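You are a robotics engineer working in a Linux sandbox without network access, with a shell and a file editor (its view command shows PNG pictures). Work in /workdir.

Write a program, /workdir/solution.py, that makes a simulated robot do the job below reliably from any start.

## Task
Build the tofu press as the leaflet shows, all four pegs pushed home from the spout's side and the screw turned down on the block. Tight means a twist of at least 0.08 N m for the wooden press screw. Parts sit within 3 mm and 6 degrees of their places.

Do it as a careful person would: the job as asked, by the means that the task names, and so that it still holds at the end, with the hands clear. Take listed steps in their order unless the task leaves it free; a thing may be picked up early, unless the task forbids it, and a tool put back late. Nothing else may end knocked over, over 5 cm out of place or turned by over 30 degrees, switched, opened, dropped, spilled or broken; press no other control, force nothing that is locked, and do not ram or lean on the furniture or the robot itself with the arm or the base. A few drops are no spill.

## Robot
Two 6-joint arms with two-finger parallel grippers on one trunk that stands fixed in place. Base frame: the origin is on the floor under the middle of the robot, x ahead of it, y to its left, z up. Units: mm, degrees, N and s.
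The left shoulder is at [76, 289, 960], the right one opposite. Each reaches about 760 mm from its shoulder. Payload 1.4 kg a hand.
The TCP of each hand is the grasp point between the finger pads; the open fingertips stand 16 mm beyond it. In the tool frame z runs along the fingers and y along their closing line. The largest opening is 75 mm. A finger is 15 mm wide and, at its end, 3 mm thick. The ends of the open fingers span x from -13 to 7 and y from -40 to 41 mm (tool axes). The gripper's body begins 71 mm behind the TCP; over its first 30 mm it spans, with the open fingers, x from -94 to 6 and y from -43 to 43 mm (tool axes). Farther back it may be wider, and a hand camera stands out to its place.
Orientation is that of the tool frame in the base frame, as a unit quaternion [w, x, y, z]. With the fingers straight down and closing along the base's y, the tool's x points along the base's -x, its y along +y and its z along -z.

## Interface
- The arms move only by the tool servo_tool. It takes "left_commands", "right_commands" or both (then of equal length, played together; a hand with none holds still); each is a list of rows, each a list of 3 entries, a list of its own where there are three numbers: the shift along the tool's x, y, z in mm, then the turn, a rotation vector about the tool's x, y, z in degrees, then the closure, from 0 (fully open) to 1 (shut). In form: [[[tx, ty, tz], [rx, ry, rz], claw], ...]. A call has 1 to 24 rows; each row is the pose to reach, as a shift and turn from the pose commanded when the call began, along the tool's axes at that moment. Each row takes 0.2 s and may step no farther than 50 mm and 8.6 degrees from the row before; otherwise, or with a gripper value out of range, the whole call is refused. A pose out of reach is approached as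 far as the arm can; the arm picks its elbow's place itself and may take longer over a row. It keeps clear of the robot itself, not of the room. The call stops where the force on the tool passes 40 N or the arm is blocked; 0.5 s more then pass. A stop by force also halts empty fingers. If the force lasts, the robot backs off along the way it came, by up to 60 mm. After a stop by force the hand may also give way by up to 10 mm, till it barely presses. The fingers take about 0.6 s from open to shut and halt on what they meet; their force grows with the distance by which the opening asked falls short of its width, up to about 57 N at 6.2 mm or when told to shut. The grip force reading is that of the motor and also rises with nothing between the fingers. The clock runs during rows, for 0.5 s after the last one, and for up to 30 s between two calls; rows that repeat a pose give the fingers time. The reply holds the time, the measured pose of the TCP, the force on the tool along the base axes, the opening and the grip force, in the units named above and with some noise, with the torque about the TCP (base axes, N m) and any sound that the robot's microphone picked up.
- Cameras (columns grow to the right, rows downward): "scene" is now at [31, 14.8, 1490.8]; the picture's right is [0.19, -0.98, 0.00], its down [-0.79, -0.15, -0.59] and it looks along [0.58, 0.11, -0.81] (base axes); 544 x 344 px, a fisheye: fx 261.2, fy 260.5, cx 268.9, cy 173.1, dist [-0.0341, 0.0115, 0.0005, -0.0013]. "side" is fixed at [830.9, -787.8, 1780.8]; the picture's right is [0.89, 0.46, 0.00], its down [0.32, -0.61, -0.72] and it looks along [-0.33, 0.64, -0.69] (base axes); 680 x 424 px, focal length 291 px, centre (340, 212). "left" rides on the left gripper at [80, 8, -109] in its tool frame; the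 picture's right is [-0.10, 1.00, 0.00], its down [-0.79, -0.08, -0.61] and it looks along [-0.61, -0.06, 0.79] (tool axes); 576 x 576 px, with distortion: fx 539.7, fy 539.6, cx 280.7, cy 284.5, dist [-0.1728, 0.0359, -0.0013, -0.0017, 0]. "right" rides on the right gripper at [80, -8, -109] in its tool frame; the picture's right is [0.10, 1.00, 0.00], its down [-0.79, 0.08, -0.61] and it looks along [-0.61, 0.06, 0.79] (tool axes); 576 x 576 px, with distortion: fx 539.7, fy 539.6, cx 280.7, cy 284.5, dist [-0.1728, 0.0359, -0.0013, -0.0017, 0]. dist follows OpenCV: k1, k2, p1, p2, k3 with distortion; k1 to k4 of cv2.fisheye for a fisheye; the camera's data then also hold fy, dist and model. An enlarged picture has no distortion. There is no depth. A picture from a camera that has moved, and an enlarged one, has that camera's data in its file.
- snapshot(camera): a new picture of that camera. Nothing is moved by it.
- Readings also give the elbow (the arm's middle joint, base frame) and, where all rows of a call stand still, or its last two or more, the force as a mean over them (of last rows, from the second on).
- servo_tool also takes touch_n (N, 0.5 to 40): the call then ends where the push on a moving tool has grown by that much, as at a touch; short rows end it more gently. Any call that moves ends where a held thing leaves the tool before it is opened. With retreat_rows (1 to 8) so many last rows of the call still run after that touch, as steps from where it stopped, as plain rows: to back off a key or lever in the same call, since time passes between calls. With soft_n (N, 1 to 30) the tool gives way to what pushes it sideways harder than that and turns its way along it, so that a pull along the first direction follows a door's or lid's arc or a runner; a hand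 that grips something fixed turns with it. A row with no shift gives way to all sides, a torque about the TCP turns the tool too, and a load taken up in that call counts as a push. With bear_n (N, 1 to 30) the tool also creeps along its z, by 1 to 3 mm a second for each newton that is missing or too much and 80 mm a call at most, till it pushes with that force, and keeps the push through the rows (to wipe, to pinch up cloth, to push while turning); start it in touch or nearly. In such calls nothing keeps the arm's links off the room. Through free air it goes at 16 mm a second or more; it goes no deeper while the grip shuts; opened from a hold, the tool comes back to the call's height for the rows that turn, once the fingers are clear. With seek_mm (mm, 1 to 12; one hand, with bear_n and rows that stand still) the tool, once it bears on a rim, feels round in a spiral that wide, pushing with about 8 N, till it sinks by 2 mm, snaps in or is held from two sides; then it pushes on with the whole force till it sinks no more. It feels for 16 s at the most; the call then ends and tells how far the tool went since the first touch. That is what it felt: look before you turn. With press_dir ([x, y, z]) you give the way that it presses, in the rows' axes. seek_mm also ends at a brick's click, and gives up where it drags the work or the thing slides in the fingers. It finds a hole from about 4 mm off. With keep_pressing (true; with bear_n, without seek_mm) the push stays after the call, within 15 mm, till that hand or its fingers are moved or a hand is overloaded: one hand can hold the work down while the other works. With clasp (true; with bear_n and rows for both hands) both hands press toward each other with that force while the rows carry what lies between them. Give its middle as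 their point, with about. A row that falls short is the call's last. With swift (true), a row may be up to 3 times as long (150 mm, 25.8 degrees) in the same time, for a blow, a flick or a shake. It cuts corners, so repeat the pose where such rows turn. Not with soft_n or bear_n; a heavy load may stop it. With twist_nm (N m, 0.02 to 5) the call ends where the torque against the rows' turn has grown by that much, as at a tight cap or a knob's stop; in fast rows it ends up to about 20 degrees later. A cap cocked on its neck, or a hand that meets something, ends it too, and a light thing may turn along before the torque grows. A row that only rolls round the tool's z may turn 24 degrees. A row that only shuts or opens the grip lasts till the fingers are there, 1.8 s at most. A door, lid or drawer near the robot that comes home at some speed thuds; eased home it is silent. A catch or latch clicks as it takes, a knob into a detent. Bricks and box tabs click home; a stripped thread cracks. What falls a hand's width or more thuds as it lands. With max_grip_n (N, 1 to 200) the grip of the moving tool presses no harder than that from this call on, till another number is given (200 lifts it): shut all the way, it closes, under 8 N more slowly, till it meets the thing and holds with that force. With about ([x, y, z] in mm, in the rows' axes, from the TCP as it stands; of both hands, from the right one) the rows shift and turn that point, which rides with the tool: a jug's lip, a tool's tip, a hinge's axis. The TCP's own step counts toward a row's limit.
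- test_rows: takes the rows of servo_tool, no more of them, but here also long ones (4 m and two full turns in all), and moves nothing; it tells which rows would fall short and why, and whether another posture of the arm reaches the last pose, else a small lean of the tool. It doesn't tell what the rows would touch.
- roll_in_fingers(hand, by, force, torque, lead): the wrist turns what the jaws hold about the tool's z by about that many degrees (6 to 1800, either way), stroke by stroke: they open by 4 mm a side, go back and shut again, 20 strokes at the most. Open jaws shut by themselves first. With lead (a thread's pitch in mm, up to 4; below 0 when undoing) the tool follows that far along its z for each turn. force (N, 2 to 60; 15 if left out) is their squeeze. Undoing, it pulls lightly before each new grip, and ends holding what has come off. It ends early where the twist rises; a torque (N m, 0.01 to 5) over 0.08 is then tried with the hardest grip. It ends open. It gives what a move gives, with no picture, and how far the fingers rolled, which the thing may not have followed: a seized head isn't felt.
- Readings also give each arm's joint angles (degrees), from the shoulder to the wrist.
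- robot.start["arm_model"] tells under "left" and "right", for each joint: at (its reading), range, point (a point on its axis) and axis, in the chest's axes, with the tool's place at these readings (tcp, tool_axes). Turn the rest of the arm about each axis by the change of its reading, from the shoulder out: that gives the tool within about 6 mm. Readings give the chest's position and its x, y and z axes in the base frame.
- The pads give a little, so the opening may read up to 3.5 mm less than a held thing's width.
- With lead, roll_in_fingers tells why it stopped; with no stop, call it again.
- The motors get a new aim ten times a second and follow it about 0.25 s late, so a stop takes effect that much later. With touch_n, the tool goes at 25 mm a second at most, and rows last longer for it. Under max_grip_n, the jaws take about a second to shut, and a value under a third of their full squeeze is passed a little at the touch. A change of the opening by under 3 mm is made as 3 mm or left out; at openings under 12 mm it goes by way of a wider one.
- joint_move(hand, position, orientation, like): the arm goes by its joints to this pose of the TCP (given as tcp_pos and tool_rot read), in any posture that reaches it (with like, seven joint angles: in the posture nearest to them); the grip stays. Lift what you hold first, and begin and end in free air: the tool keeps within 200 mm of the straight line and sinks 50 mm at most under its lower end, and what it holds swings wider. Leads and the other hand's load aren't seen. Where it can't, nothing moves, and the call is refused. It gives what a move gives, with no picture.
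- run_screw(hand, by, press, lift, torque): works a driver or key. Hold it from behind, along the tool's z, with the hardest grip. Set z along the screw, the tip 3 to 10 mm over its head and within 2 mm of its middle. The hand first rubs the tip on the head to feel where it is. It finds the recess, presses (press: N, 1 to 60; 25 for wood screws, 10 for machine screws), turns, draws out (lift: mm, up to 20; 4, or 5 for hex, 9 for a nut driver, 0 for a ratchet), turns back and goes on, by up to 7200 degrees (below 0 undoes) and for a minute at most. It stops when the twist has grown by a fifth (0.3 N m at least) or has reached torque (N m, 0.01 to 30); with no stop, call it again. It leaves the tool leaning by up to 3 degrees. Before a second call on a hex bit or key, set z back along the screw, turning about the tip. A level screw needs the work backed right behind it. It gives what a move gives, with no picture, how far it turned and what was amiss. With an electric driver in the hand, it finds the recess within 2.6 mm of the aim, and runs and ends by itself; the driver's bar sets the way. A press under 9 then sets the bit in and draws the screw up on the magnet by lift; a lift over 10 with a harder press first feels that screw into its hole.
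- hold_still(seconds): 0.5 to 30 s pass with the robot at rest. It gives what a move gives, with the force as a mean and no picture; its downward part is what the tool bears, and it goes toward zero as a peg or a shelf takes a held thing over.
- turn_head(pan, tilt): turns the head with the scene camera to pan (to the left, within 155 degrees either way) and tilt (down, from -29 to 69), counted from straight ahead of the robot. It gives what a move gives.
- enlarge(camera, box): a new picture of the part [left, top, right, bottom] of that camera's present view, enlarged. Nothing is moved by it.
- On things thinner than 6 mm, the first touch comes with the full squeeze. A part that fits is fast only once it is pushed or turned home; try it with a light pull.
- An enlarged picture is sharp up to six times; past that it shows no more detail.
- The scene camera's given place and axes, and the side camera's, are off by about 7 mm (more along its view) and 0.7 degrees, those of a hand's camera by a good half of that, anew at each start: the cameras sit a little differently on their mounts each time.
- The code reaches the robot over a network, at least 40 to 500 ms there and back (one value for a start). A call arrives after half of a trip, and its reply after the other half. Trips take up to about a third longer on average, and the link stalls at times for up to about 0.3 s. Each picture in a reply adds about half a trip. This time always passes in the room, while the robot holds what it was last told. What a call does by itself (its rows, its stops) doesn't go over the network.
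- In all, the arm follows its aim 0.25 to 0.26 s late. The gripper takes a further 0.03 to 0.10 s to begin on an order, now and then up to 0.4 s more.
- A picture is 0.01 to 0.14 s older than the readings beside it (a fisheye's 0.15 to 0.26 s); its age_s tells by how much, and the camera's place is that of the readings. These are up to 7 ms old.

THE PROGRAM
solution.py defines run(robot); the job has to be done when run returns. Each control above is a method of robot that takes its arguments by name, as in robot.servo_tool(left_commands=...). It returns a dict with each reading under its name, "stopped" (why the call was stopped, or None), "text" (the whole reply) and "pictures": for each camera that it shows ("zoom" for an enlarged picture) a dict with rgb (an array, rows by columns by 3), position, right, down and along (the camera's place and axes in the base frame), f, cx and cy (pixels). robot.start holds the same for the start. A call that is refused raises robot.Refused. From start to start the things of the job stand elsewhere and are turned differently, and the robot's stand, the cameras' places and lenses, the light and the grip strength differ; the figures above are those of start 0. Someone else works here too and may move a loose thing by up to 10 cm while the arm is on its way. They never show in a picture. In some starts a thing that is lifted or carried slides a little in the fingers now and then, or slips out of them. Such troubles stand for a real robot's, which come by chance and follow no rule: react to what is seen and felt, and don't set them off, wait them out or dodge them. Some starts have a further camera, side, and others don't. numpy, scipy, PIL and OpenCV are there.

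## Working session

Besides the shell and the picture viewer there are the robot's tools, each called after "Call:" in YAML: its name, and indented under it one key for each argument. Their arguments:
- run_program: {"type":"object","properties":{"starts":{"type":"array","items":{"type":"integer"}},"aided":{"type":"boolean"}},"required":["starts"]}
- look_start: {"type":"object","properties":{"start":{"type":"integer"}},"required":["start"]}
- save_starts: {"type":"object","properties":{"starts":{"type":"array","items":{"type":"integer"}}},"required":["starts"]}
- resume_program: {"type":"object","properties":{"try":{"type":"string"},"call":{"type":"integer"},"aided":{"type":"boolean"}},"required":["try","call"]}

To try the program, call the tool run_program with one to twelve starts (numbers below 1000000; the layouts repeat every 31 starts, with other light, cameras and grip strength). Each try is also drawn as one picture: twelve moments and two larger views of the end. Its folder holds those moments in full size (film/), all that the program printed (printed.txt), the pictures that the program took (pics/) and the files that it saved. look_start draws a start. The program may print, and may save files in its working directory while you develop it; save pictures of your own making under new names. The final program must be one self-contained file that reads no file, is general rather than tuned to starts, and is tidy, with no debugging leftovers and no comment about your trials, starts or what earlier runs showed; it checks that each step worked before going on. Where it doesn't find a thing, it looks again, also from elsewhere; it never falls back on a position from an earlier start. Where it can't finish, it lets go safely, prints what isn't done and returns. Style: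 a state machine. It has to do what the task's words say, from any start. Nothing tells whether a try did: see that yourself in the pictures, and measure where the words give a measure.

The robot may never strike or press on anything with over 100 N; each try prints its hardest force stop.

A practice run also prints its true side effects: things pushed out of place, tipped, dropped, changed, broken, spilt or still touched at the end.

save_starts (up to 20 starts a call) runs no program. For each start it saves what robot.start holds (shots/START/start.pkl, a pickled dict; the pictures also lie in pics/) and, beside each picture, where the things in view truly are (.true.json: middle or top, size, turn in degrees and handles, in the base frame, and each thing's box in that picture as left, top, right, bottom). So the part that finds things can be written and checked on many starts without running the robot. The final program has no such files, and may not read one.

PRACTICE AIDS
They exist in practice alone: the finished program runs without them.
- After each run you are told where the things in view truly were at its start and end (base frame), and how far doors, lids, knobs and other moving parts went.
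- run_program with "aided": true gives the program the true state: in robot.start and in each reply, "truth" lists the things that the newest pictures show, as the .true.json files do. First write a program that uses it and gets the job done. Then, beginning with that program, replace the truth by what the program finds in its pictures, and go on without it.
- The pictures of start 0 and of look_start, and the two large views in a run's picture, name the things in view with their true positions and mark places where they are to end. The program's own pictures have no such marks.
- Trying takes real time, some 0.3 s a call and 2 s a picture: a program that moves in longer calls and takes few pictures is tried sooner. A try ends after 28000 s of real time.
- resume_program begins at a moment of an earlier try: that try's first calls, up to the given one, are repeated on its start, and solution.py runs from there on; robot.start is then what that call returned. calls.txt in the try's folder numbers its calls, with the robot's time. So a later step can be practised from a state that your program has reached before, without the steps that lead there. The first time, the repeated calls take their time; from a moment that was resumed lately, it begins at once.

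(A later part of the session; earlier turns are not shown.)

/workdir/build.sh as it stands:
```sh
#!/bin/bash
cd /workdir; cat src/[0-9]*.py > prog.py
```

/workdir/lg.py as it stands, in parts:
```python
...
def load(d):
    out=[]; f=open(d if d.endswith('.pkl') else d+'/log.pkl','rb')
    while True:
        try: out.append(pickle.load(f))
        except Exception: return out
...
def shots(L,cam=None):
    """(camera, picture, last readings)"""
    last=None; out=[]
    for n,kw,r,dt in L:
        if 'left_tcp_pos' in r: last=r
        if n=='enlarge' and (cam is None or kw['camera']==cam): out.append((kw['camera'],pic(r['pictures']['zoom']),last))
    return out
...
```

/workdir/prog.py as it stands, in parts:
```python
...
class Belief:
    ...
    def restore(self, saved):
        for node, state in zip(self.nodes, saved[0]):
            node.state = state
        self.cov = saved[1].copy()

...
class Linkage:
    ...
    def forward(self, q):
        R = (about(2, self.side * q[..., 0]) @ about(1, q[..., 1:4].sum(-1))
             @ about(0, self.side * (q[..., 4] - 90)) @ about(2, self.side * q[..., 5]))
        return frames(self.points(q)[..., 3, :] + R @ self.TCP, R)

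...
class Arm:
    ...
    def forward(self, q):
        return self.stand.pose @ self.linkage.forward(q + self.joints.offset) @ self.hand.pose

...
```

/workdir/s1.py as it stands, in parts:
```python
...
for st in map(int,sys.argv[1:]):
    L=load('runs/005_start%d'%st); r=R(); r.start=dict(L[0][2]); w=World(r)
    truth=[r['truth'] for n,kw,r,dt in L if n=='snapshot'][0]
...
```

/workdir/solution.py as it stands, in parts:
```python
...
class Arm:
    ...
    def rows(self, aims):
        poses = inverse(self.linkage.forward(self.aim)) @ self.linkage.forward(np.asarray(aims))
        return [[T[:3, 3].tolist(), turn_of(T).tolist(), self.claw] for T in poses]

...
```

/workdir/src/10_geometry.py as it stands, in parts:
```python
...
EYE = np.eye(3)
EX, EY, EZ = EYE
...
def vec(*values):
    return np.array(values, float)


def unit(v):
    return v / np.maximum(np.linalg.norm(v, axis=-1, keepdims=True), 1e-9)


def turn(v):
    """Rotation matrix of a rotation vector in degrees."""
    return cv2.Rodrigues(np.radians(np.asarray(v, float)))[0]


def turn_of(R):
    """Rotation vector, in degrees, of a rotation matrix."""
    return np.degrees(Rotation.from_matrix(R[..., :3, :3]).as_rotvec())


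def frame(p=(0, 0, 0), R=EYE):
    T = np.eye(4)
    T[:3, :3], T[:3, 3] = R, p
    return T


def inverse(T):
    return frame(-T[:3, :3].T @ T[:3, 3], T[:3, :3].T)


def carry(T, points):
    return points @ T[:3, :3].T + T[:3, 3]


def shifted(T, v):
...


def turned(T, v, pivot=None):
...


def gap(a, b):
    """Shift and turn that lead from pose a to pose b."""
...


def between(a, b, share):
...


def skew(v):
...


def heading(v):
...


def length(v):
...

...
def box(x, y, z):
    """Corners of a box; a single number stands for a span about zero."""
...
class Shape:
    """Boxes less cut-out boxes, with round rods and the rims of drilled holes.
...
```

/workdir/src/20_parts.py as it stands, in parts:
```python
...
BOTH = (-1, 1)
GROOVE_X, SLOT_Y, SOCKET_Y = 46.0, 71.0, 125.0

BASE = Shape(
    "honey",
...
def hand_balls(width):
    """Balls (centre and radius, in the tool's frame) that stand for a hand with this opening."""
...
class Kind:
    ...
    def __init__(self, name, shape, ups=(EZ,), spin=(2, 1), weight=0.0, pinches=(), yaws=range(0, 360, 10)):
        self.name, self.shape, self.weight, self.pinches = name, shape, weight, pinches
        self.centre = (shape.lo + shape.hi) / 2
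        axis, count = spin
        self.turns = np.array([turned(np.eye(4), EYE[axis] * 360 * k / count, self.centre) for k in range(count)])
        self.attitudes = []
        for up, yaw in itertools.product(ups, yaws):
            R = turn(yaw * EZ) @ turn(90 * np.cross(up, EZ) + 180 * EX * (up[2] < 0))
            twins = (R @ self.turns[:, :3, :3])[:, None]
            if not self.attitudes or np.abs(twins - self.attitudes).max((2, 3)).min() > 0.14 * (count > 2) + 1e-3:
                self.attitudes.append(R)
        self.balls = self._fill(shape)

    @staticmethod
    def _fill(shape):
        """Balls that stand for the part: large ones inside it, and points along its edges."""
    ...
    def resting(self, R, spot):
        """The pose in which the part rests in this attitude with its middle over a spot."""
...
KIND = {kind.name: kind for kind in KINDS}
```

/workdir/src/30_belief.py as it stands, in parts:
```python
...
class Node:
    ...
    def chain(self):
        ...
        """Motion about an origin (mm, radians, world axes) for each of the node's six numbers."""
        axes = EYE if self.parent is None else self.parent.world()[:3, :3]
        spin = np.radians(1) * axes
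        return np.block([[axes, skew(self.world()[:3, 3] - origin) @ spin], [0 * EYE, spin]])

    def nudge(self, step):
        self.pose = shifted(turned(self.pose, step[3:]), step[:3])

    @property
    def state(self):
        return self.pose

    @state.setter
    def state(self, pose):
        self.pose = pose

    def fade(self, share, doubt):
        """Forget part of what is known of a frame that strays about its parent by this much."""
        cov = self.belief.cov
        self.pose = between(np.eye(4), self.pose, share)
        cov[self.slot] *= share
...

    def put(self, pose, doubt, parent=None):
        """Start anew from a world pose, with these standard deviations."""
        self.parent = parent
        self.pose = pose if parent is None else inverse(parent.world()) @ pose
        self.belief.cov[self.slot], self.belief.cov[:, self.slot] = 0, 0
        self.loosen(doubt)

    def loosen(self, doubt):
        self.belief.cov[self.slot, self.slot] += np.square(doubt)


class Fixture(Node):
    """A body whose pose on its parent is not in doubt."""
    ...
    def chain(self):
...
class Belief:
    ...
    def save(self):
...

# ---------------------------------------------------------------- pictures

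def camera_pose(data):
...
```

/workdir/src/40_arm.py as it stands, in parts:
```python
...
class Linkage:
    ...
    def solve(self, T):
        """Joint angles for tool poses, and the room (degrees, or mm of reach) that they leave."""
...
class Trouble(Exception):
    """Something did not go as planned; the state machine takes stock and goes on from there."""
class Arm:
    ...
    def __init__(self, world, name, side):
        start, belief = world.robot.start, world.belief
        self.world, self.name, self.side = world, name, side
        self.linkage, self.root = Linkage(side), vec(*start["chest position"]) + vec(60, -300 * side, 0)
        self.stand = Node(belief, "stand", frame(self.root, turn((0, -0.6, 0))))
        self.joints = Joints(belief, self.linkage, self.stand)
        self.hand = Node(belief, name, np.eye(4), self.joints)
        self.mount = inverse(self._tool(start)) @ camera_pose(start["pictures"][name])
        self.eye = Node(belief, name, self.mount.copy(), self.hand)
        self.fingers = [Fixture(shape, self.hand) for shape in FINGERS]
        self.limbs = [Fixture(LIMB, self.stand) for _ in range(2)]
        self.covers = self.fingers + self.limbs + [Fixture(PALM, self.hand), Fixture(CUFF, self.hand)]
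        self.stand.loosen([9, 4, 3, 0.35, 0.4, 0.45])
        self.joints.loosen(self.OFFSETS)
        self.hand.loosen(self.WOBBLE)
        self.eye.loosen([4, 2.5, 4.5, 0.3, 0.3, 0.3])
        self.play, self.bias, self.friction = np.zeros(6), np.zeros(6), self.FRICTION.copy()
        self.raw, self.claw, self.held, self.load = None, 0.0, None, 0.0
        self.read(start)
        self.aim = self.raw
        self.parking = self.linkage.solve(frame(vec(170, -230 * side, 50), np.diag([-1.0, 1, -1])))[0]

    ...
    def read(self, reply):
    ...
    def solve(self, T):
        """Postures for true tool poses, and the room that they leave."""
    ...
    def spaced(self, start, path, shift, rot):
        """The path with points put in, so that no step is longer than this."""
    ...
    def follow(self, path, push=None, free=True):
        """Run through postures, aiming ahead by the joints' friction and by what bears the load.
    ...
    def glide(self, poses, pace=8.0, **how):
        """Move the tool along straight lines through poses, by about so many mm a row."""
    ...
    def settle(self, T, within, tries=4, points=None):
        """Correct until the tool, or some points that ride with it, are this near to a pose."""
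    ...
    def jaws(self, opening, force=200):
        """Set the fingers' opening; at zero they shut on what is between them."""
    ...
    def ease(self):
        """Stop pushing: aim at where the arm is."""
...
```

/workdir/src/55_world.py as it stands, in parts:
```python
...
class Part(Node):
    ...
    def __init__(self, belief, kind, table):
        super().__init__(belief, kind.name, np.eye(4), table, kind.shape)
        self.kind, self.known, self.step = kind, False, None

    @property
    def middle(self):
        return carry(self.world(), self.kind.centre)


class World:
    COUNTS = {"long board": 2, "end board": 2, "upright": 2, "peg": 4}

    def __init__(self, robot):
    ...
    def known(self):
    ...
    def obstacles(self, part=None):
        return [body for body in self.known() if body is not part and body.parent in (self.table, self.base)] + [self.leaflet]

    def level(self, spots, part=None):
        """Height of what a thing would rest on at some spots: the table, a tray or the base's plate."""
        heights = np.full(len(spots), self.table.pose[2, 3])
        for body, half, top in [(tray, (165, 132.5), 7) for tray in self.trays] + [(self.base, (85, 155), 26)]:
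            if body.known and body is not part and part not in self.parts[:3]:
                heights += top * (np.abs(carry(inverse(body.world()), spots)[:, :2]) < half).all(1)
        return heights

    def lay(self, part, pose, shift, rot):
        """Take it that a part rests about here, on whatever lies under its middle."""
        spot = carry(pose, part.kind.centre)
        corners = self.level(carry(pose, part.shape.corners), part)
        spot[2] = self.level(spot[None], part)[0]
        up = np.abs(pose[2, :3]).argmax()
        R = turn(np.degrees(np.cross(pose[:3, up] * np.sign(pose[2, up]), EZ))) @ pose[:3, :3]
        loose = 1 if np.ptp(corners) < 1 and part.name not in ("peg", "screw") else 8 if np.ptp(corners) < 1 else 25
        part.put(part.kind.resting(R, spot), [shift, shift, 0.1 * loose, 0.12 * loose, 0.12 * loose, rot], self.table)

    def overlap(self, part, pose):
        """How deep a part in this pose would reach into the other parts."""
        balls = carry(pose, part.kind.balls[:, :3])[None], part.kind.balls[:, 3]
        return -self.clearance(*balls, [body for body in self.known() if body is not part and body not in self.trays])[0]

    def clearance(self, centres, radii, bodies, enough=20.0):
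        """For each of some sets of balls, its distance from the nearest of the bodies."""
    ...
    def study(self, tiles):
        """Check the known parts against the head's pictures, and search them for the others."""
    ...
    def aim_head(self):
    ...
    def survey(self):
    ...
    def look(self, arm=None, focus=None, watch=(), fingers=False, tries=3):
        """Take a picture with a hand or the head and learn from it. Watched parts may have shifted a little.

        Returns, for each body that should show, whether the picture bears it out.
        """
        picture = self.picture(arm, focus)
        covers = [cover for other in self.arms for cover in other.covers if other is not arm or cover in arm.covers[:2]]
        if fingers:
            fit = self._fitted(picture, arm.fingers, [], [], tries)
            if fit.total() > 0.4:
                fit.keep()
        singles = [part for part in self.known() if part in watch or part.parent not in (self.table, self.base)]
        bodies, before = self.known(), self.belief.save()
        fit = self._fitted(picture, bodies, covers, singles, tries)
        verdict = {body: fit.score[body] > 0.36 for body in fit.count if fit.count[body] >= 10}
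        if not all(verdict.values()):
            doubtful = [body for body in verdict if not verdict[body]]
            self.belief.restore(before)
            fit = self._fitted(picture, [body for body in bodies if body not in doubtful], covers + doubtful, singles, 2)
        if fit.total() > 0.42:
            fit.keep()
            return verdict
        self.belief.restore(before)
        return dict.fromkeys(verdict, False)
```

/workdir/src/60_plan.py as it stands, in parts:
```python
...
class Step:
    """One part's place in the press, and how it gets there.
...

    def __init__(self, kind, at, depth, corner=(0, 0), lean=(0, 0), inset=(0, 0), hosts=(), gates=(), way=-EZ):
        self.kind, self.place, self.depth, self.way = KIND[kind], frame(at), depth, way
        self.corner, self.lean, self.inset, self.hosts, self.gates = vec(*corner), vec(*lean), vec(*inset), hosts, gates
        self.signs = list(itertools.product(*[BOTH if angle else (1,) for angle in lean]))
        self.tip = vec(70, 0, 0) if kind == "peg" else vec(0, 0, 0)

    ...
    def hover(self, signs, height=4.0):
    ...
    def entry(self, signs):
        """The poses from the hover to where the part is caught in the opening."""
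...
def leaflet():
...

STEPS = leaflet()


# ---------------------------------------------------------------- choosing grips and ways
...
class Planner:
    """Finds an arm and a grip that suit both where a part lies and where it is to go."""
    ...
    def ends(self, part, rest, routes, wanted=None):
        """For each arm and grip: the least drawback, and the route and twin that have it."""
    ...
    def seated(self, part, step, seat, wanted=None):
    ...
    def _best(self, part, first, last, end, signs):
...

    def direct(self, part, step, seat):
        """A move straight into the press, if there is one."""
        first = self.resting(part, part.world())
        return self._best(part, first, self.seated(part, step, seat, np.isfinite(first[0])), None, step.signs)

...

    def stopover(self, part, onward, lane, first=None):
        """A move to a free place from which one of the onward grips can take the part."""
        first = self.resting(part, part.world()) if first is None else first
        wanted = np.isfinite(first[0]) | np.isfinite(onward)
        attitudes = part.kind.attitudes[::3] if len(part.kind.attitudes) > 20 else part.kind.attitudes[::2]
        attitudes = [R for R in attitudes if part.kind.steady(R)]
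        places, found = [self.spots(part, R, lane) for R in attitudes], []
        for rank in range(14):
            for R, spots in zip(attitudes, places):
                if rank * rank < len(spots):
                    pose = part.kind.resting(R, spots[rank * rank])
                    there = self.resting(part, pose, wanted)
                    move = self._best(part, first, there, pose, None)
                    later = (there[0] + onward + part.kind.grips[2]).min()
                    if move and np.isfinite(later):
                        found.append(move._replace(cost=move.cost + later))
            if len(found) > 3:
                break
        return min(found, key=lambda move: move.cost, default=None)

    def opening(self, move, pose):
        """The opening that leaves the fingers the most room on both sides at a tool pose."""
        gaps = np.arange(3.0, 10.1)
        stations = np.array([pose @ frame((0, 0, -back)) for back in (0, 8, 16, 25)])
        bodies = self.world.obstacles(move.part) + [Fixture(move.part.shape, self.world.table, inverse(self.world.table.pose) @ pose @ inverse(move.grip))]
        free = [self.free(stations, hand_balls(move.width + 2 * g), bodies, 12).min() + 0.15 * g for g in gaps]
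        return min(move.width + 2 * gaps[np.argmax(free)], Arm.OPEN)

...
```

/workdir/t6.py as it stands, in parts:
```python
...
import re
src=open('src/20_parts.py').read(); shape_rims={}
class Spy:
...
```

```bash
cd /workdir && python - <<'E'
import re
def sub(f,a,b,n=1):
    s=open(f).read(); assert s.count(a)>=1,(f,a); open(f,'w').write(s.replace(a,b) if n==0 else s.replace(a,b,n))
sub('src/30_belief.py','''    def put(self, pose, doubt, parent=None):
        """Start anew from a world pose, with these standard deviations."""
        self.parent = parent
        self.pose = pose if parent is None else inverse(parent.world()) @ pose
        self.belief.cov[self.slot], self.belief.cov[:, self.slot] = 0, 0
        self.loosen(doubt)

    def loosen(self, doubt):
        self.belief.cov[self.slot, self.slot] += np.square(doubt)
''','''    def put(self, pose, doubt, parent=None, pivot=None):
        """Start anew from a world pose, with these standard deviations."""
        self.parent = parent
        self.pose = pose if parent is None else inverse(parent.world()) @ pose
        self.belief.cov[self.slot], self.belief.cov[:, self.slot] = 0, 0
        self.loosen(doubt, pivot)

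    def loosen(self, doubt, pivot=None):
        """Add doubt; its turns are about the frame's origin, or about a point given in the parent's frame."""
        modes = np.diag(np.array(doubt, float))
        if pivot is not None:
            modes[:3, 3:] = np.radians(skew(pivot - self.pose[:3, 3])) @ modes[3:, 3:]
        self.belief.cov[np.ix_(self.slot, self.slot)] += modes @ modes.T
''')
sub('src/55_world.py','''        part.put(part.kind.resting(R, spot), [shift, shift, 0.1 * loose, 0.12 * loose, 0.12 * loose, rot], self.table)
''','''        pose = part.kind.resting(R, spot)
        part.put(pose, [shift, shift, 0.1 * loose, 0.12 * loose, 0.12 * loose, rot], self.table,
                 carry(inverse(self.table.pose) @ pose, part.kind.centre))
''')
sub('src/55_world.py','''        return -self.clearance(*balls, [body for body in self.known() if body is not part and body not in self.trays])[0]
''','''        return -self.clearance(*balls, [body for body in self.known() if part not in body.chain() and body not in self.trays])[0]
''')
sub('src/55_world.py','''        return carry(self.world(), self.kind.centre)
''','''        return carry(self.world(), self.kind.centre)

    def shake(self, doubt):
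        """Add doubt, with turns about the part's middle, or about the pinch that holds it."""
        self.loosen(doubt, np.zeros(3) if self.parent.name in ("left", "right") else carry(self.pose, self.kind.centre))
''')
sub('src/20_parts.py','''        self.balls = self._fill(shape)
''','''        self.balls = self._fill(shape)
        self.probes = shape.corners if count < 3 else self.centre + (shape.corners[[0, -1]] - self.centre) * EYE[axis]
''')
sub('src/60_plan.py','''    def __init__(self, kind, at, depth, corner=(0, 0), lean=(0, 0), inset=(0, 0), hosts=(), gates=(), way=-EZ):
        self.kind, self.place, self.depth, self.way = KIND[kind], frame(at), depth, way
''','''    def __init__(self, kind, at, depth, corner=(0, 0), lean=(0, 0), inset=(0, 0), hosts=(), gates=(), way=-EZ, on="base"):
        self.kind, self.place, self.depth, self.way, self.on = KIND[kind], frame(at), depth, way, on
''')
sub('src/60_plan.py','''STEPS = leaflet()
''','''STEPS = leaflet()
HOLDER = Step("screw", (-107, -87.4, 7), 19.3, on="left tray")
''')
E
cat > src/70_skills.py <<'E'


# ---------------------------------------------------------------- handling the parts

class Hands:
    """What the arms can do: go somewhere, take hold, fit a part, let go."""

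    def __init__(self, world):
        self.world, self.planner = world, Planner(world)

    def travel(self, arm, goal):
        """Go through free air to a posture, slowing down at each corner of the way."""
        path, last = [], arm.q
        for corner in self.planner.way(arm, goal):
            count = int(1.25 * len(arm.spaced(last, [corner], 44, 7.6))) + 2
            share = np.arange(1, count + 1) / count
            path += list(last + (corner - last) * (share - np.sin(2 * np.pi * share) / 4 / np.pi)[:, None])
            last = corner
        arm.follow(path)
        if arm.held:
            self.check_hold(arm)
            arm.held.shake([1.5, 0.1, 1.5, 0.2, 2.5, 0.2])

    def park(self, arm):
        if np.abs(arm.q - arm.parking).max() > 8:
            self.travel(arm, arm.parking)

    def go(self, arm, pose):
        """Bring the tool to a pose, with the other arm out of the way."""
        goal, room = arm.solve(pose)
        if room < -3:
            raise Trouble(f"the {arm.name} arm does not reach")
        for other in self.world.arms:
            if other is not arm:
                self.park(other)
        self.travel(arm, goal)

    def check_hold(self, arm):
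        if arm.width < arm.span - 2.5:
            raise Trouble(f"the {arm.held.name} has slipped out of the {arm.name} hand")

    def confirm(self, arm, *parts):
        """Look at parts with a hand; if that does not bear them out, with the head as well."""
        verdict = self.world.look(arm, watch=parts)
        for part in parts:
            if not verdict.get(part) and not self.world.look(None, part.middle, watch=parts).get(part):
                raise Trouble(f"the {part.name} is not where it was expected")

    def take(self, move):
        """Put the open fingers around a part, as it is seen from near by, and shut them on it."""
        arm, part = move.arm, move.part
        if part.parent is self.world.table:
            part.shake([1.5, 1.5, 0, 0, 0, 1.5])
        offset = move.start @ move.grip

        def tool(back=0.0):
            return part.world() @ offset @ frame((0, 0, -back))

        opening = self.planner.opening(move, tool())
        arm.claw = 1 - opening / arm.OPEN
        self.go(arm, tool(Planner.STANDOFF))
        self.confirm(arm, part)
        arm.glide([tool(30)], 5)
        arm.settle(tool(30), 2.0, 2)
        arm.glide([tool()], 7)
        arm.settle(tool(), 2.0, 2)
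        arm.jaws(0)
        if not -5 < arm.width - move.width < 2.5:
            arm.jaws(opening)
            raise Trouble(f"the {arm.name} hand has missed the {part.name}")
        arm.span = arm.width
        if part is not self.world.base:
            seen = inverse(arm.pose) @ tool()
            pinched = frame(seen[:3, 3] * (1, 0, 1), turn(turn_of(seen) * EY))
            part.put(arm.pose @ pinched @ inverse(move.grip), [1.2, 0.25, 1.2, 0.5, 2, 0.5], arm.hand, np.zeros(3))
            arm.held, part.step = part, None

    def lift(self, arm, height=Planner.LIFT):
        arm.load = arm.held.kind.weight
        arm.glide([shifted(arm.pose, height * EZ)], 6)
        self.check_hold(arm)
        self.confirm(arm, arm.held)

    def let_go(self, move):
        """Open the fingers and draw them back the way they point."""
        arm = move.arm
        arm.ease()
        arm.held = None
        arm.jaws(self.planner.opening(move, arm.pose))
        arm.glide([arm.pose @ frame((0, 0, -Planner.STANDOFF))], 8)

    def lay_down(self, move):
        arm, part = move.arm, move.part

        def tool(height):
            return shifted(move.end, height * EZ) @ inverse(part.pose)

        self.go(arm, tool(Planner.LIFT))
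        self.confirm(arm, part)
        arm.glide([tool(5)], 6)
        arm.glide([tool(-2.5)], 2.5, free=False)
        self.world.lay(part, part.world(), 2, 2)
        self.let_go(move)
        self.confirm(arm, part)

    def drag(self, move):
        """Slide the base, held by its spout, over the table."""
        arm, base = move.arm, self.world.base
        offset = inverse(arm.pose) @ base.world()
        for _ in range(3):
            shift, rot = gap(base.world(), move.end)
            if length(shift[:2]) < 9 and abs(rot[2]) < 4:
                break
            weight = BASE_WEIGHT + sum(part.kind.weight for part in self.world.parts if part.parent is base)
            arm.glide([move.end @ inverse(offset)], 9, push=(0.75 * weight * unit(shift * (1, 1, 0)), offset[:3, 3]), free=False)
            self.world.lay(base, arm.pose @ offset, 4, 3)
        self.let_go(move)
        self.confirm(arm, base)

    def rake(self, arm, part, pose, pull):
        """Hook the open fingers behind a part that is too far to be gripped, and draw it nearer."""
        def tool(height):
            return shifted(part.world() @ offset, height * EZ)

        offset = inverse(part.world()) @ pose
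        arm.claw = 0.0
        self.go(arm, tool(40))
        self.confirm(arm, part)
        arm.glide([tool(24)], 5)
        arm.settle(tool(24), 2.0, 2)
        arm.glide([tool(0)], 6)
        start = arm.pose
        arm.glide([shifted(tool(0), pull)], 9, push=(0.8 * unit(pull), vec(0, 0, 12)), free=False)
        moved = (arm.pose[:3, 3] - start[:3, 3]) * (1, 1, 0)
        self.world.lay(part, shifted(part.world(), moved - 8 * unit(pull)), 5, 5)
        arm.glide([shifted(arm.pose, 4 * EZ - 6 * unit(pull)), shifted(arm.pose, 45 * EZ)], 8)
        self.confirm(arm, part)


class Fitting:
    """Brings a held part into its seat."""

    def __init__(self, hands, move, step):
        self.hands, self.world, self.move, self.step = hands, hands.world, move, step
        self.arm, self.part, self.host = move.arm, move.part, hands.world.host(step)
        self.signs = move.signs

    def tool(self, relative):
        """The tool's pose that puts the part in a pose relative to its seat."""
        return self.world.seat(self.step) @ relative @ self.move.end @ inverse(self.part.pose)

    def relative(self):
        return inverse(self.world.seat(self.step)) @ self.part.world() @ inverse(self.move.end)

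    def left(self):
        return -self.relative()[:3, 3] @ self.step.way

    def tips(self):
        """The part's leading corners in the tool's frame."""
        corners = np.array([self.step.tip + np.append(self.step.corner * signs, 0) for signs in itertools.product(BOTH, BOTH)])
        return carry(self.part.pose @ inverse(self.move.end), corners)

    def observe(self):
        self.hands.confirm(self.arm, self.part)
        self.world.look(None, carry(self.arm.pose, self.tips().mean(0)), watch=[self.part])

    def align(self):
        step, arm = self.step, self.arm
        within = 1.6 + 1.2 * np.abs(step.way)
        arm.glide([self.tool(step.hover(self.signs))], 4)
        self.observe()
        arm.settle(self.tool(step.hover(self.signs)), within, 4, self.tips())

    def enter(self):
        self.arm.glide([self.tool(pose) for pose in self.step.entry(self.signs)], 2.5, free=False)

    def press(self, poses, force, pace=5.0):
        way = self.world.seat(self.step)[:3, :3] @ self.step.way
        self.arm.glide([self.tool(pose) for pose in poses], pace, push=(force * way, self.tips().mean(0)), free=False)
        self.hands.check_hold(self.arm)

    def wiggle(self, left, size):
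        """Poses that circle and rock about the part's way."""
        first, second = np.roll(np.abs(self.step.way), 1), np.roll(np.abs(self.step.way), 2)
        reach = max(self.step.corner.max(), 25)
        return [shifted(turned(self.step.pose(left), 40 * size / reach * np.sin(2 * angle) * self.step.way, self.step.tip),
                        size * (np.cos(angle) * first + np.sin(angle) * second))
                for angle in np.linspace(0, 2 * np.pi, 9)] + [self.step.pose(left)]

    def descend(self):
        """Go on in stages, wiggling and pushing harder where the part sticks. Tells whether it got home."""
        stalls = 0
        while self.left() > 1.0 and stalls < 4:
            before = self.left()
            goal = max([before - 18, -1] + [gate - 5 for gate in self.step.gates if gate < before - 2])
            if stalls:
                self.press(self.wiggle(max(before - 3, -1), 1.5 + stalls), 1.0 + 1.5 * stalls, 3)
            else:
                self.press([self.step.pose(goal)], 0.0)
            stalls = stalls + 1 if before - self.left() < min(2.0, before - 1) else 0
            if stalls == 1 or self.left() <= 1.0:
                self.part.shake([0.5, 0.1, 0.5, 0.3, 1, 0.3])
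                self.host.shake([0.4, 0.4, 0, 0, 0, 0.15])
                self.observe()
        return self.left() < 1.8

    def withdraw(self):
        self.arm.glide([self.tool(self.step.pose(max(self.left(), self.step.depth + 2)))], 5, free=False)

    def run(self):
        self.hands.go(self.arm, self.tool(self.step.hover(self.signs, 14)))
        self.hands.confirm(self.arm, self.part)
        for _ in range(5):
            self.align()
            self.enter()
            if self.descend():
                break
            self.withdraw()
        else:
            raise Trouble(f"the {self.part.name} does not go in")
        self.part.put(between(self.part.world(), self.world.seat(self.step) @ self.move.end, 0.7), [0.6, 0.6, 0.8, 0.5, 0.5, 0.5], self.host)
        self.part.step = self.step
        self.hands.let_go(self.move)
        self.hands.confirm(self.arm, self.part)
E
cat > src/80_machine.py <<'E'


# ---------------------------------------------------------------- the state machine

class Job:
    """Each state is a method that does its part and names the next state."""
    MOST_TROUBLES = 14

    def __init__(self, robot):
        self.world = World(robot)
        self.hands = Hands(self.world)
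        self.planner = self.hands.planner
        self.state, self.troubles = "start", 0
        self.move = self.step = None
        self.tight = False

    def run(self):
        while self.state:
            self.advance()

    def advance(self):
        try:
            self.state = getattr(self, self.state)()
        except (Trouble, self.world.robot.Refused) as trouble:
            print(f"{self.state}: {trouble}")
            self.troubles += 1
            self.state = None if self.state == "finish" else "recover" if self.troubles < self.MOST_TROUBLES else "finish"

    def start(self):
        for arm in self.world.arms:
            self.hands.park(arm)
        self.world.aim_head()
        self.world.survey()
        return "calibrate"

    def calibrate(self):
        """Learn how each camera sits on its hand and how the joints are off, by looking at the fingers and the kit."""
        world = self.world
        x, y, z = world.base.middle
        for arm in world.arms:
            for out, yaw, tilt, opening in ((60, 0, 0, 75), (40, 45, 15, 25), (-110, -35, 25, 50)):
                R = turn(yaw * arm.side * EZ) @ turn(-tilt * EY) @ np.diag([-1.0, 1, -1])
                arm.claw = 1 - opening / arm.OPEN
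                self.hands.go(arm, frame((min(x - 170, 400), y - arm.side * (170 + out), z + 150), R))
                world.look(arm, fingers=True, tries=8)
        return "choose"

    def choose(self):
        """Plan the next move: clear the base's lane, draw the base near, or take the leaflet's next step."""
        world, planner = self.world, self.planner
        berth = planner.berth()
        if berth is not None:
            blockers = planner.blockers(berth)
            if not blockers:
                self.move, self.step = planner.haul(berth), None
                return self.chosen(world.base)
            part = blockers[0]
            step = next(step for step in STEPS if step.kind is part.kind and not world.holder(step))
            self.move, self.step = planner.aside(part, step, berth)
            return self.chosen(part)
        step = next((step for step in STEPS if not world.holder(step)), None)
        if step is None:
            return "tighten"
        parts = [part for part in world.known() if part.kind is step.kind and part.parent is not world.base]
        if not parts:
            raise Trouble(f"no {step.kind.name} is found")
        for part in sorted(parts, key=lambda part: part.middle[0]):
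            self.move, self.step = planner.toward(part, step)
            if self.move:
                return "fetch"
        return self.chosen(min(parts, key=lambda part: part.middle[0]))

    def chosen(self, part):
        if self.move:
            return "fetch"
        self.move = self.planner.hook(part)
        if self.move is None:
            raise Trouble(f"the {part.name} is out of reach")
        return "rake"

    def rake(self):
        self.hands.rake(*self.move)
        return "choose"

    def fetch(self):
        self.hands.take(self.move)
        if self.move.part is self.world.base:
            return "drag"
        self.hands.lift(self.move.arm)
        return "fit" if self.step else "lay_down"

    def drag(self):
        self.hands.drag(self.move)
        return "choose"

    def lay_down(self):
        self.hands.lay_down(self.move)
        return "choose"

    def fit(self):
        Fitting(self.hands, self.move, self.step).run()
        return "choose"

    def tighten(self):
        return "finish"

    def recover(self):
        """Get the hands clear and take stock."""
        for arm in self.world.arms:
            if arm.held and arm.width < arm.span - 2.5:
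                arm.held.known, arm.held.parent, arm.held = False, self.world.table, None
            if arm.held:
                return "finish"
            self.hands.park(arm)
        self.world.survey()
        return "choose"

    def finish(self):
        for arm in self.world.arms:
            self.hands.park(arm)
        missing = [step.kind.name for step in STEPS if not self.world.holder(step)]
        if missing or not self.tight:
            print("Not done:", ", ".join([f"{name} not fitted" for name in missing] + ["screw not tight"] * (not self.tight)))


def run(robot):
    Job(robot).run()
E
python - <<'E'
def sub(f,a,b,n=1):
    s=open(f).read(); assert s.count(a)>=1,(f,a); open(f,'w').write(s.replace(a,b) if n==0 else s.replace(a,b,n))
sub('/workdir/src/55_world.py','''    def level(self, spots, part=None):''','''    def holder(self, step):
        """The part that sits in a step's place, if any."""
        return next((part for part in self.parts if part.step is step), None)

    def host(self, step):
        return next(part for part in self.parts if part.name == step.on)

    def seat(self, step, host=None):
        """Where a step's part belongs, given where the parts that take it truly sit."""
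        place, hosts = step.place, [(self.holder(other), other, point) for other, point in step.hosts]
        if hosts and all(part for part, _, _ in hosts):
            ideal = np.array([point for _, _, point in hosts])
            real = np.array([carry(part.pose @ inverse(part.twin) @ inverse(other.place), point) for part, other, point in hosts])
            yaw = (heading(real[-1] - real[0]) - heading(ideal[-1] - ideal[0]) + 180) % 360 - 180
            place = shifted(turned(place, yaw * EZ), (real - ideal).mean(0) * (1 - np.abs(step.way)))
        return (self.host(step).world() if host is None else host) @ place

    def level(self, spots, part=None):''')
sub('/workdir/src/55_world.py','''        self.kind, self.known, self.step = kind, False, None
''','''        self.kind, self.known, self.step, self.twin = kind, False, None, np.eye(4)
''')
sub('/workdir/src/55_world.py','''body.parent in (self.table, self.base)] + [self.leaflet]''','''not body.carried] + [self.leaflet]''')
sub('/workdir/src/55_world.py','''if part in watch or part.parent not in (self.table, self.base)]''','''if part in watch or part.carried]''')
sub('/workdir/src/55_world.py','''    def shake(self, doubt):''','''    @property
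    def carried(self):
        return self.parent.name in ("left", "right")

    def shake(self, doubt):''')
sub('/workdir/src/55_world.py','''np.zeros(3) if self.parent.name in ("left", "right") else''','''np.zeros(3) if self.carried else''')
sub('/workdir/src/70_skills.py','''        self.part.step = self.step
''','''        self.part.step, self.part.twin = self.step, self.move.end
''')
sub('/workdir/src/40_arm.py','''self.raw, self.claw, self.held, self.load = None, 0.0, None, 0.0''','''self.raw, self.claw, self.held, self.load, self.span = None, 0.0, None, 0.0, 0.0''')
sub('/workdir/src/20_parts.py','''GROOVE_X, SLOT_Y, SOCKET_Y = 46.0, 71.0, 125.0
''','''GROOVE_X, SLOT_Y, SOCKET_Y = 46.0, 71.0, 125.0
BASE_WEIGHT = 7.5
''')
sub('/workdir/src/60_plan.py','''    def opening(self, move, pose):''','''    def toward(self, part, step, base=None):
        """The next move that brings a part nearer to its place, and the step that this move completes."""
        lane = self.lane(base)
        if part.name == "screw" and part.world()[2, 2] < 0.9:
            step = HOLDER
        seat = self.world.seat(step, None if step is HOLDER else base)
        first = self.resting(part, part.world())
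        if np.isinf(first[0]).all():
            return None, None
        move = self.direct(part, step, seat, first) if base is None or step is HOLDER else None
        if move:
            return move, step
        return self.stopover(part, self.seated(part, step, seat)[0], lane, first), None

    def lane(self, berth=None):
        """The span of y that is to stay free for the base."""
        ys = [T[1, 3] for T in (self.world.base.world(), berth) if T is not None]
        return min(ys) - 172, max(ys) + 172

    def berth(self):
        """Where the base is to stand so that an arm reaches all of the press; None if it stands well."""
        world, now = self.world, self.world.base.world()

        def stretch(T):
            return min(length((T[:3, 3] - arm.root)[:2]) for arm in world.arms)

        poses = []
        for y in now[1, 3] + np.arange(-60, 61, 5):
            yaw = np.mean([heading(tray.world()[:3, 0]) for tray in world.trays])
            poses.append(frame((max(np.polyval(world.edge, y) + 80, 385), y, now[2, 3]), turn(yaw * EZ)))
        balls = world.base.kind.balls
        free = world.clearance(np.array([carry(T, balls[:, :3]) for T in poses]), balls[:, 3], world.trays)
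        costs = [5 * max(14 - room, 0) + 0.3 * abs(T[1, 3] - now[1, 3]) + max(stretch(T) - 430, 0) for T, room in zip(poses, free)]
        best = poses[np.argmin(costs)]
        good = abs(now[0, 3] - best[0, 3]) < 22 and stretch(now) < max(stretch(best), 430) + 18 and abs(gap(now, best)[1][2]) < 12
        return None if good else best

    def blockers(self, berth):
        """Loose parts in the way of the base and of the hand that draws it, the nearest to the robot first."""
        world = self.world
        sweep = Shape("honey", add=[box(85, 155, (0, 60)), box((-135, -85), 36, (0, 60))])
        ghosts = [Fixture(sweep, world.table, inverse(world.table.pose) @ between(world.base.world(), berth, share))
                  for share in np.linspace(0, 1.08, 6)]
        loose = [part for part in world.known() if part.parent is world.table and part not in world.parts[:3]]
        return sorted((part for part in loose if world.clearance(carry(part.world(), part.kind.balls[:, :3])[None],
                                                                 part.kind.balls[:, 3], ghosts)[0] < 8),
                      key=lambda part: part.middle[0])

    def haul(self, berth):
        base = self.world.base
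        route = [between(base.world(), berth, share) for share in (0.5, 1)]
        first = self.ends(base, base.world(), [route + [berth @ frame((-15, 0, 20))]])
        return self._best(base, first, first, berth, None)

    def hook(self, part):
        """The arm and the tool's pose with which to rake a part nearer, and by how much."""
        world, T, best = self.world, part.world(), (0, None)
        for arm, axis, tilt in itertools.product(world.arms, [a for a in range(3) if abs(T[2, a]) < 0.5], (25, 35, 45, 55)):
            toward = unit((arm.root - part.middle) * (1, 1, 0))
            inward = unit(T[:3, axis] * (1, 1, 0)) * np.sign(T[:3, axis] @ toward)
            offsets = carry(T, part.shape.corners) - part.middle
            edge = part.middle + inward * (offsets @ inward).min() + offsets[:, 2].max() * EZ
            R = turn(heading(-inward) * EZ) @ turn(-tilt * EY) @ np.diag([-1.0, 1, -1])
            pose = frame(edge - 6 * inward - R @ vec(7, 0, 16 - 11 / np.cos(np.radians(tilt))), R)
            ghost = np.array([carry(shifted(T, d * inward), part.kind.balls[:, :3]) for d in range(10, 111, 10)])
            others = [body for body in world.obstacles(part) if body not in world.trays]
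            pull = 10 * np.argmin(np.append(world.clearance(ghost, part.kind.balls[:, 3], others) > 9, False))
            room = arm.solve(np.array([pose, shifted(pose, 40 * EZ), shifted(pose, pull * inward)]))[1].min()
            free = self.free(pose[None], hand_balls(arm.OPEN), world.obstacles(part))[0]
            worth = (inward @ toward) * pull * (room > 8) * (free > 1) * (1 - tilt / 200)
            if worth > max(best[0], 15):
                best = worth, (arm, part, pose, (pull + 6) * inward)
        return best[1]

    def opening(self, move, pose):''')
sub('/workdir/src/60_plan.py','''    def direct(self, part, step, seat):
        """A move straight into the press, if there is one."""
        first = self.resting(part, part.world())
''','''    def direct(self, part, step, seat, first):
        """A move straight into a seat, if there is one."""
''')
sub('/workdir/src/60_plan.py','''    def stopover(self, part, onward, lane, first=None):
        """A move to a free place from which one of the onward grips can take the part."""
        first = self.resting(part, part.world()) if first is None else first
''','''    def stopover(self, part, onward, lane, first):
        """A move to a free place from which one of the onward grips can take the part."""
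''')
sub('/workdir/src/80_machine.py','planner.aside(part, step, berth)','planner.toward(part, step, berth)')
E
cat > mkw.py <<'E'
# worlds for the offline planner test, from the logged head pictures
from dbg import *
import sys
class R: pass
for st in (1,3,4,6,7,8,9,10,11,13,15,16):
    L=load('runs/005_start%d'%st); r=R(); r.start=dict(L[0][2]); w=World(r)
    tiles=[c for _,c,_ in shots(L,'scene')[:4]]
    w.head.put(camera_pose(tiles[0]),[7,7,9,.7,.7,.7]); w.study(tiles)
    r.start['pictures']={k:{a:b for a,b in c.items() if a!='jpg'} for k,c in r.start['pictures'].items()}
    pickle.dump((r.start,w.belief.save(),[p.known for p in w.parts],w.edge,w.top,w.leaflet.pose),open('worlds/%d.pkl'%st,'wb'))
    print(st,sum(p.known for p in w.parts),w.edge,w.table.pose[2,3])
E
mkdir -p worlds; ./build.sh; OMP_NUM_THREADS=1 python mkw.py
```

```text
1 18 [  0.02 283.2 ] 734.6941267901303
3 18 [  0.01 320.87] 738.0450360805418
4 18 [  0.02 329.67] 731.7682274754384
6 18 [  0.01 234.41] 737.6522622586873
7 18 [  0.03 283.01] 738.6916304669893
8 18 [  0.01 331.37] 734.1868342451604
9 18 [ -0.   324.87] 735.7734091372423
10 18 [  0.01 278.24] 737.3519643248438
11 18 [  0.   278.81] 734.4522946554773
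13 18 [  0.   349.21] 737.6991830880712
15 18 [  0.   343.78] 728.0531148583889
16 18 [ -0.   273.99] 743.3877866557455
```

```bash
cd /workdir && cat > fake.py <<'E'
# kinematic stand-in: the belief is the truth; checks the logic and the planner
import sys,time,pickle
from prog import *
import prog
np.set_printoptions(precision=1,suppress=True,linewidth=170)
class Fake:
    class Refused(Exception): pass
    def __init__(s,start):
        s.start=start; s.r=dict(start); s.t=0; s.T={}; s.worst=(99,'')
        for n in ('left','right'):
            w,x,y,z=start[n+'_tool_rot']; s.T[n]=frame(start[n+'_tcp_pos'],Rotation.from_quat([x,y,z,w]).as_matrix())
    def servo_tool(s,**kw):
        for a in s.job.world.arms:
            n=a.name; rows=kw.get(n+'_commands')
            if not rows: continue
            assert len(rows)<=24
            P=[np.eye(4)]+[frame(r[0],turn(r[1])) for r in rows]
            for A,B in zip(P,P[1:]):
                d,r=gap(A,B); assert length(d)<50 and length(r)<8.6,(d,r)
            s.t+=0.2*len(rows)+0.8
            s.T[n]=s.T[n]@P[-1]; c=rows[-1][2]
            s.r[n+'_gripper_width']=75*(1-c) if c<1 else s.job.move.width-1
            s.r[n+'_tcp_pos']=s.T[n][:3,3]; x,y,z,w=Rotation.from_matrix(s.T[n][:3,:3]).as_quat(); s.r[n+'_tool_rot']=[w,x,y,z]
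        return dict(s.r,stopped=None,text='')
def make(st):
    start,saved,known,edge,top,leaf=pickle.load(open('worlds/%d.pkl'%st,'rb'))
    f=Fake(start); job=Job(f); f.job=job; w=job.world
    w.belief.restore(saved); w.edge,w.top,w.leaflet.pose=edge,top,leaf
    for p,k in zip(w.parts,known): p.known=k
    for a in w.arms: a.read(start); a.friction[:]=0; a.FRICTION=a.FRICTION*0; a.PLAY=a.PLAY*0; a.STIFFNESS=a.STIFFNESS*1e3
    return job
def look(s,*a,**k):
    s.robot.looks=getattr(s.robot,'looks',0)+1
    return {p:True for p in s.parts}
World.look=look; World.survey=World.aim_head=lambda s:None
_way=Planner.way
def way(s,arm,goal):
    c=_way(s,arm,goal); balls=hand_balls(arm.width)
    if arm.held: balls=np.vstack([balls,np.c_[carry(arm.held.pose,arm.held.kind.balls[:,:3]),arm.held.kind.balls[:,3]]])
    fr=s.free(arm.forward(np.array(arm.spaced(arm.q,c,8,3))),balls,s.world.obstacles(arm.held),24)
    if fr.min()<4: print('      way close',fr.min().round(1),fr.argmin(),len(fr),len(c))
    return c
Planner.way=way
def describe(job):
    m=job.move
    if job.state=='rake': return 'RAKE %s %s at %s pull %s'%(m[0].name,m[1].name,m[1].middle,m[3])
    T=m.part.world()@m.start@m.grip; E=(job.world.seat(job.step)@m.end if job.step else m.end)@m.grip
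    return '%-10s %-5s cost %4.1f w%2d from %s z%s room %2d to %s z%s room %2d %s'%(m.part.name,m.arm.name,m.cost,m.width,T[:3,3].round(),T[:3,2],m.arm.solve(T)[1],E[:3,3].round(),E[:3,2],m.arm.solve(E)[1],'' if job.step in STEPS else 'ASIDE' if job.step is None else 'HOLDER')
if __name__=='__main__':
  for st in map(int,sys.argv[1:]):
    job=make(st); print('=== start',st); t0=time.time(); job.MOST_TROUBLES=2
    while job.state:
        was=job.state; t=time.time(); job.advance()
        if was=='choose' and job.state in('fetch','rake'): print('%4.1fs'%(time.time()-t),describe(job))
    print('cpu %.0f sim %.0f looks %d'%(time.time()-t0,job.world.robot.t,job.world.robot.looks))
E
./build.sh; OMP_NUM_THREADS=1 timeout 500 python fake.py 1
```

```text
(no output)
```

```bash
cd /workdir && OMP_NUM_THREADS=1 timeout -s INT 40 python -u fake.py 1 2>&1 | tail -40
```

```text
 0.0s long board left  cost  1.3 w17 from [614. 380. 797.] z[ 0.5  0.  -0.9] room 52 to [337.  52. 808.] z[ 0.5  0.  -0.9] room 53 
 0.4s end board  left  cost  0.2 w12 from [450. 336. 788.] z[ 0.  -0.3 -0.9] room 21 to [ 387. -104.  807.] z[ 0.3  0.  -0.9] room 32 
 0.1s end board  left  cost  0.2 w12 from [505. 337. 788.] z[ 0.  -0.2 -1. ] room 26 to [383.  38. 807.] z[ 0.2  0.  -1. ] room 45 
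 0.3s grate      right cost  3.6 w14 from [ 349. -342.  761.] z[-0.  0. -1.] room 27 to [385. -47. 780.] z[-0. -0. -1.] room 39 
 0.4s lid        right cost  0.1 w20 from [ 451. -325.  778.] z[-0.  0. -1.] room 29 to [385. -33. 813.] z[-0. -0. -1.] room 32 
 0.6s block      left  cost  1.3 w45 from [480. 194. 767.] z[-0.1 -0.2 -1. ] room 23 to [385. -31. 852.] z[ 0.  -0.2 -1. ] room 28 
 0.3s upright    right cost  4.6 w34 from [ 534. -312.  761.] z[-0.   0.5 -0.9] room 22 to [372.  92. 818.] z[ 0.9  0.  -0.5] room 38 
 0.0s RAKE right upright at [ 595.8 -323.1  751.7] pull [-116.    -2.1    0. ]
 0.1s upright    right cost  4.3 w34 from [ 488. -312.  761.] z[-0.   0.5 -0.9] room 33 to [ 379. -158.  818.] z[ 0.9  0.  -0.5] room 17 
11.9s RAKE left peg at [367.6 391.1 750.3] pull [-116.    -2.9    0. ]
11.3s RAKE left peg at [259.6 388.4 743.3] pull [   2.9 -116.     0. ]
Traceback (most recent call last):
  File "/workdir/fake.py", line 53, in <module>
    was=job.state; t=time.time(); job.advance()
                                  ~~~~~~~~~~~^^
  File "/workdir/prog.py", line 1894, in advance
    self.state = getattr(self, self.state)()
                 ~~~~~~~~~~~~~~~~~~~~~~~~~^^
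  File "/workdir/prog.py", line 1939, in choose
    self.move, self.step = planner.toward(part, step)
                           ~~~~~~~~~~~~~~^^^^^^^^^^^^
  File "/workdir/prog.py", line 1552, in toward
    return self.stopover(part, self.seated(part, step, seat)[0], lane, first), None
           ~~~~~~~~~~~~~^^^^^^^^^^^^^^^^^^^^^^^^^^^^^^^^^^^^^^^^^^^^^^^^^^^^^
  File "/workdir/prog.py", line 1531, in stopover
    there = self.resting(part, pose, wanted)
  File "/workdir/prog.py", line 1482, in resting
    return self.ends(part, pose, [[shifted(pose, self.LIFT * EZ)]], wanted)
           ~~~~~~~~~^^^^^^^^^^^^^^^^^^^^^^^^^^^^^^^^^^^^^^^^^^^^^^^^^^^^^^^
  File "/workdir/prog.py", line 1476, in ends
    rated = self.rate(arm, part, rest, routes, grips[chosen], widths[chosen])
  File "/workdir/prog.py", line 1462, in rate
    free = self.free(station[chosen], hand_balls(width + 7 * (index < 2)), bodies)
  File "/workdir/prog.py", line 1443, in free
    return np.minimum(above, self.world.clearance(centres, balls[:, 3], bodies, enough))
                             ~~~~~~~~~~~~~~~~~~~~^^^^^^^^^^^^^^^^^^^^^^^^^^^^^^^^^^^^^^
  File "/workdir/prog.py", line 1286, in clearance
    near = np.flatnonzero(np.maximum(body.shape.lo - local, local - body.shape.hi).max(1) < radii + enough)
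                          ~~~~~~~~~~^^^^^^^^^^^^^^^^^^^^^^^^^^^^^^^^^^^^^^^^^^^^^^
KeyboardInterrupt
```

```bash
cd /workdir && cat > p1.py <<'E'
from fake import *
job=make(1); w=job.world
while not w.holder(STEPS[8]): job.advance()
part=[p for p in w.parts if p.name=='peg'][0]; step=STEPS[9]
print(part.world()); g,wd,c=part.kind.grips; print(len(g))
t=time.time(); f=job.planner.resting(part,part.world()); print(time.time()-t)
s=job.planner.seated(part,step,w.seat(step)); print(time.time()-t)
for k in range(len(g)):
    if g[k][1,1]>0: print(g[k][:3,3],g[k][:3,2],g[k][:3,0],f[0][:,k],s[0][:,k]) if np.isfinite([f[0][:,k],s[0][:,k]]).any() else 0
E
OMP_NUM_THREADS=1 timeout -s INT 100 python -u p1.py 2>&1 | tail -60
```

```text
[[  1.   -0.    0.  333.6]
 [  0.    1.    0.  345.5]
 [ -0.   -0.    1.  750.3]
 [  0.    0.    0.    1. ]]
216
0.2479081153869629
0.8078184127807617
[ 2.9  0.  -8.4] [0.6 0.  0.8] [ 0.8  0.  -0.6] [inf inf] [5.4 inf]
[ 1.6  0.  -7.1] [0.8 0.  0.6] [ 0.6  0.  -0.8] [inf inf] [5.9 inf]
[0.5 0.  5.5] [ 0.9  0.  -0.5] [-0.5  0.  -0.9] [inf inf] [3.9 inf]
[1.6 0.  7.1] [ 0.8  0.  -0.6] [-0.6  0.  -0.8] [inf inf] [2.8 2.1]
[2.9 0.  8.4] [ 0.6  0.  -0.8] [-0.8  0.  -0.6] [2.9 inf] [inf inf]
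[4.5 0.  9.5] [ 0.5  0.  -0.9] [-0.9  0.  -0.5] [1.7 inf] [inf inf]
[ 6.2  0.  10.3] [ 0.3  0.  -0.9] [-0.9  0.  -0.3] [1.4 inf] [inf inf]
[ 8.1  0.  10.8] [ 0.2  0.  -1. ] [-1.   0.  -0.2] [ 1. inf] [inf inf]
[10.  0. 11.] [ 0.  0. -1.] [-1.  0. -0.] [0.6 inf] [inf inf]
[11.9  0.  10.8] [-0.2  0.  -1. ] [-1.   0.   0.2] [0.9 inf] [inf inf]
[13.8  0.  10.3] [-0.3  0.  -0.9] [-0.9  0.   0.3] [1.3 inf] [inf inf]
```

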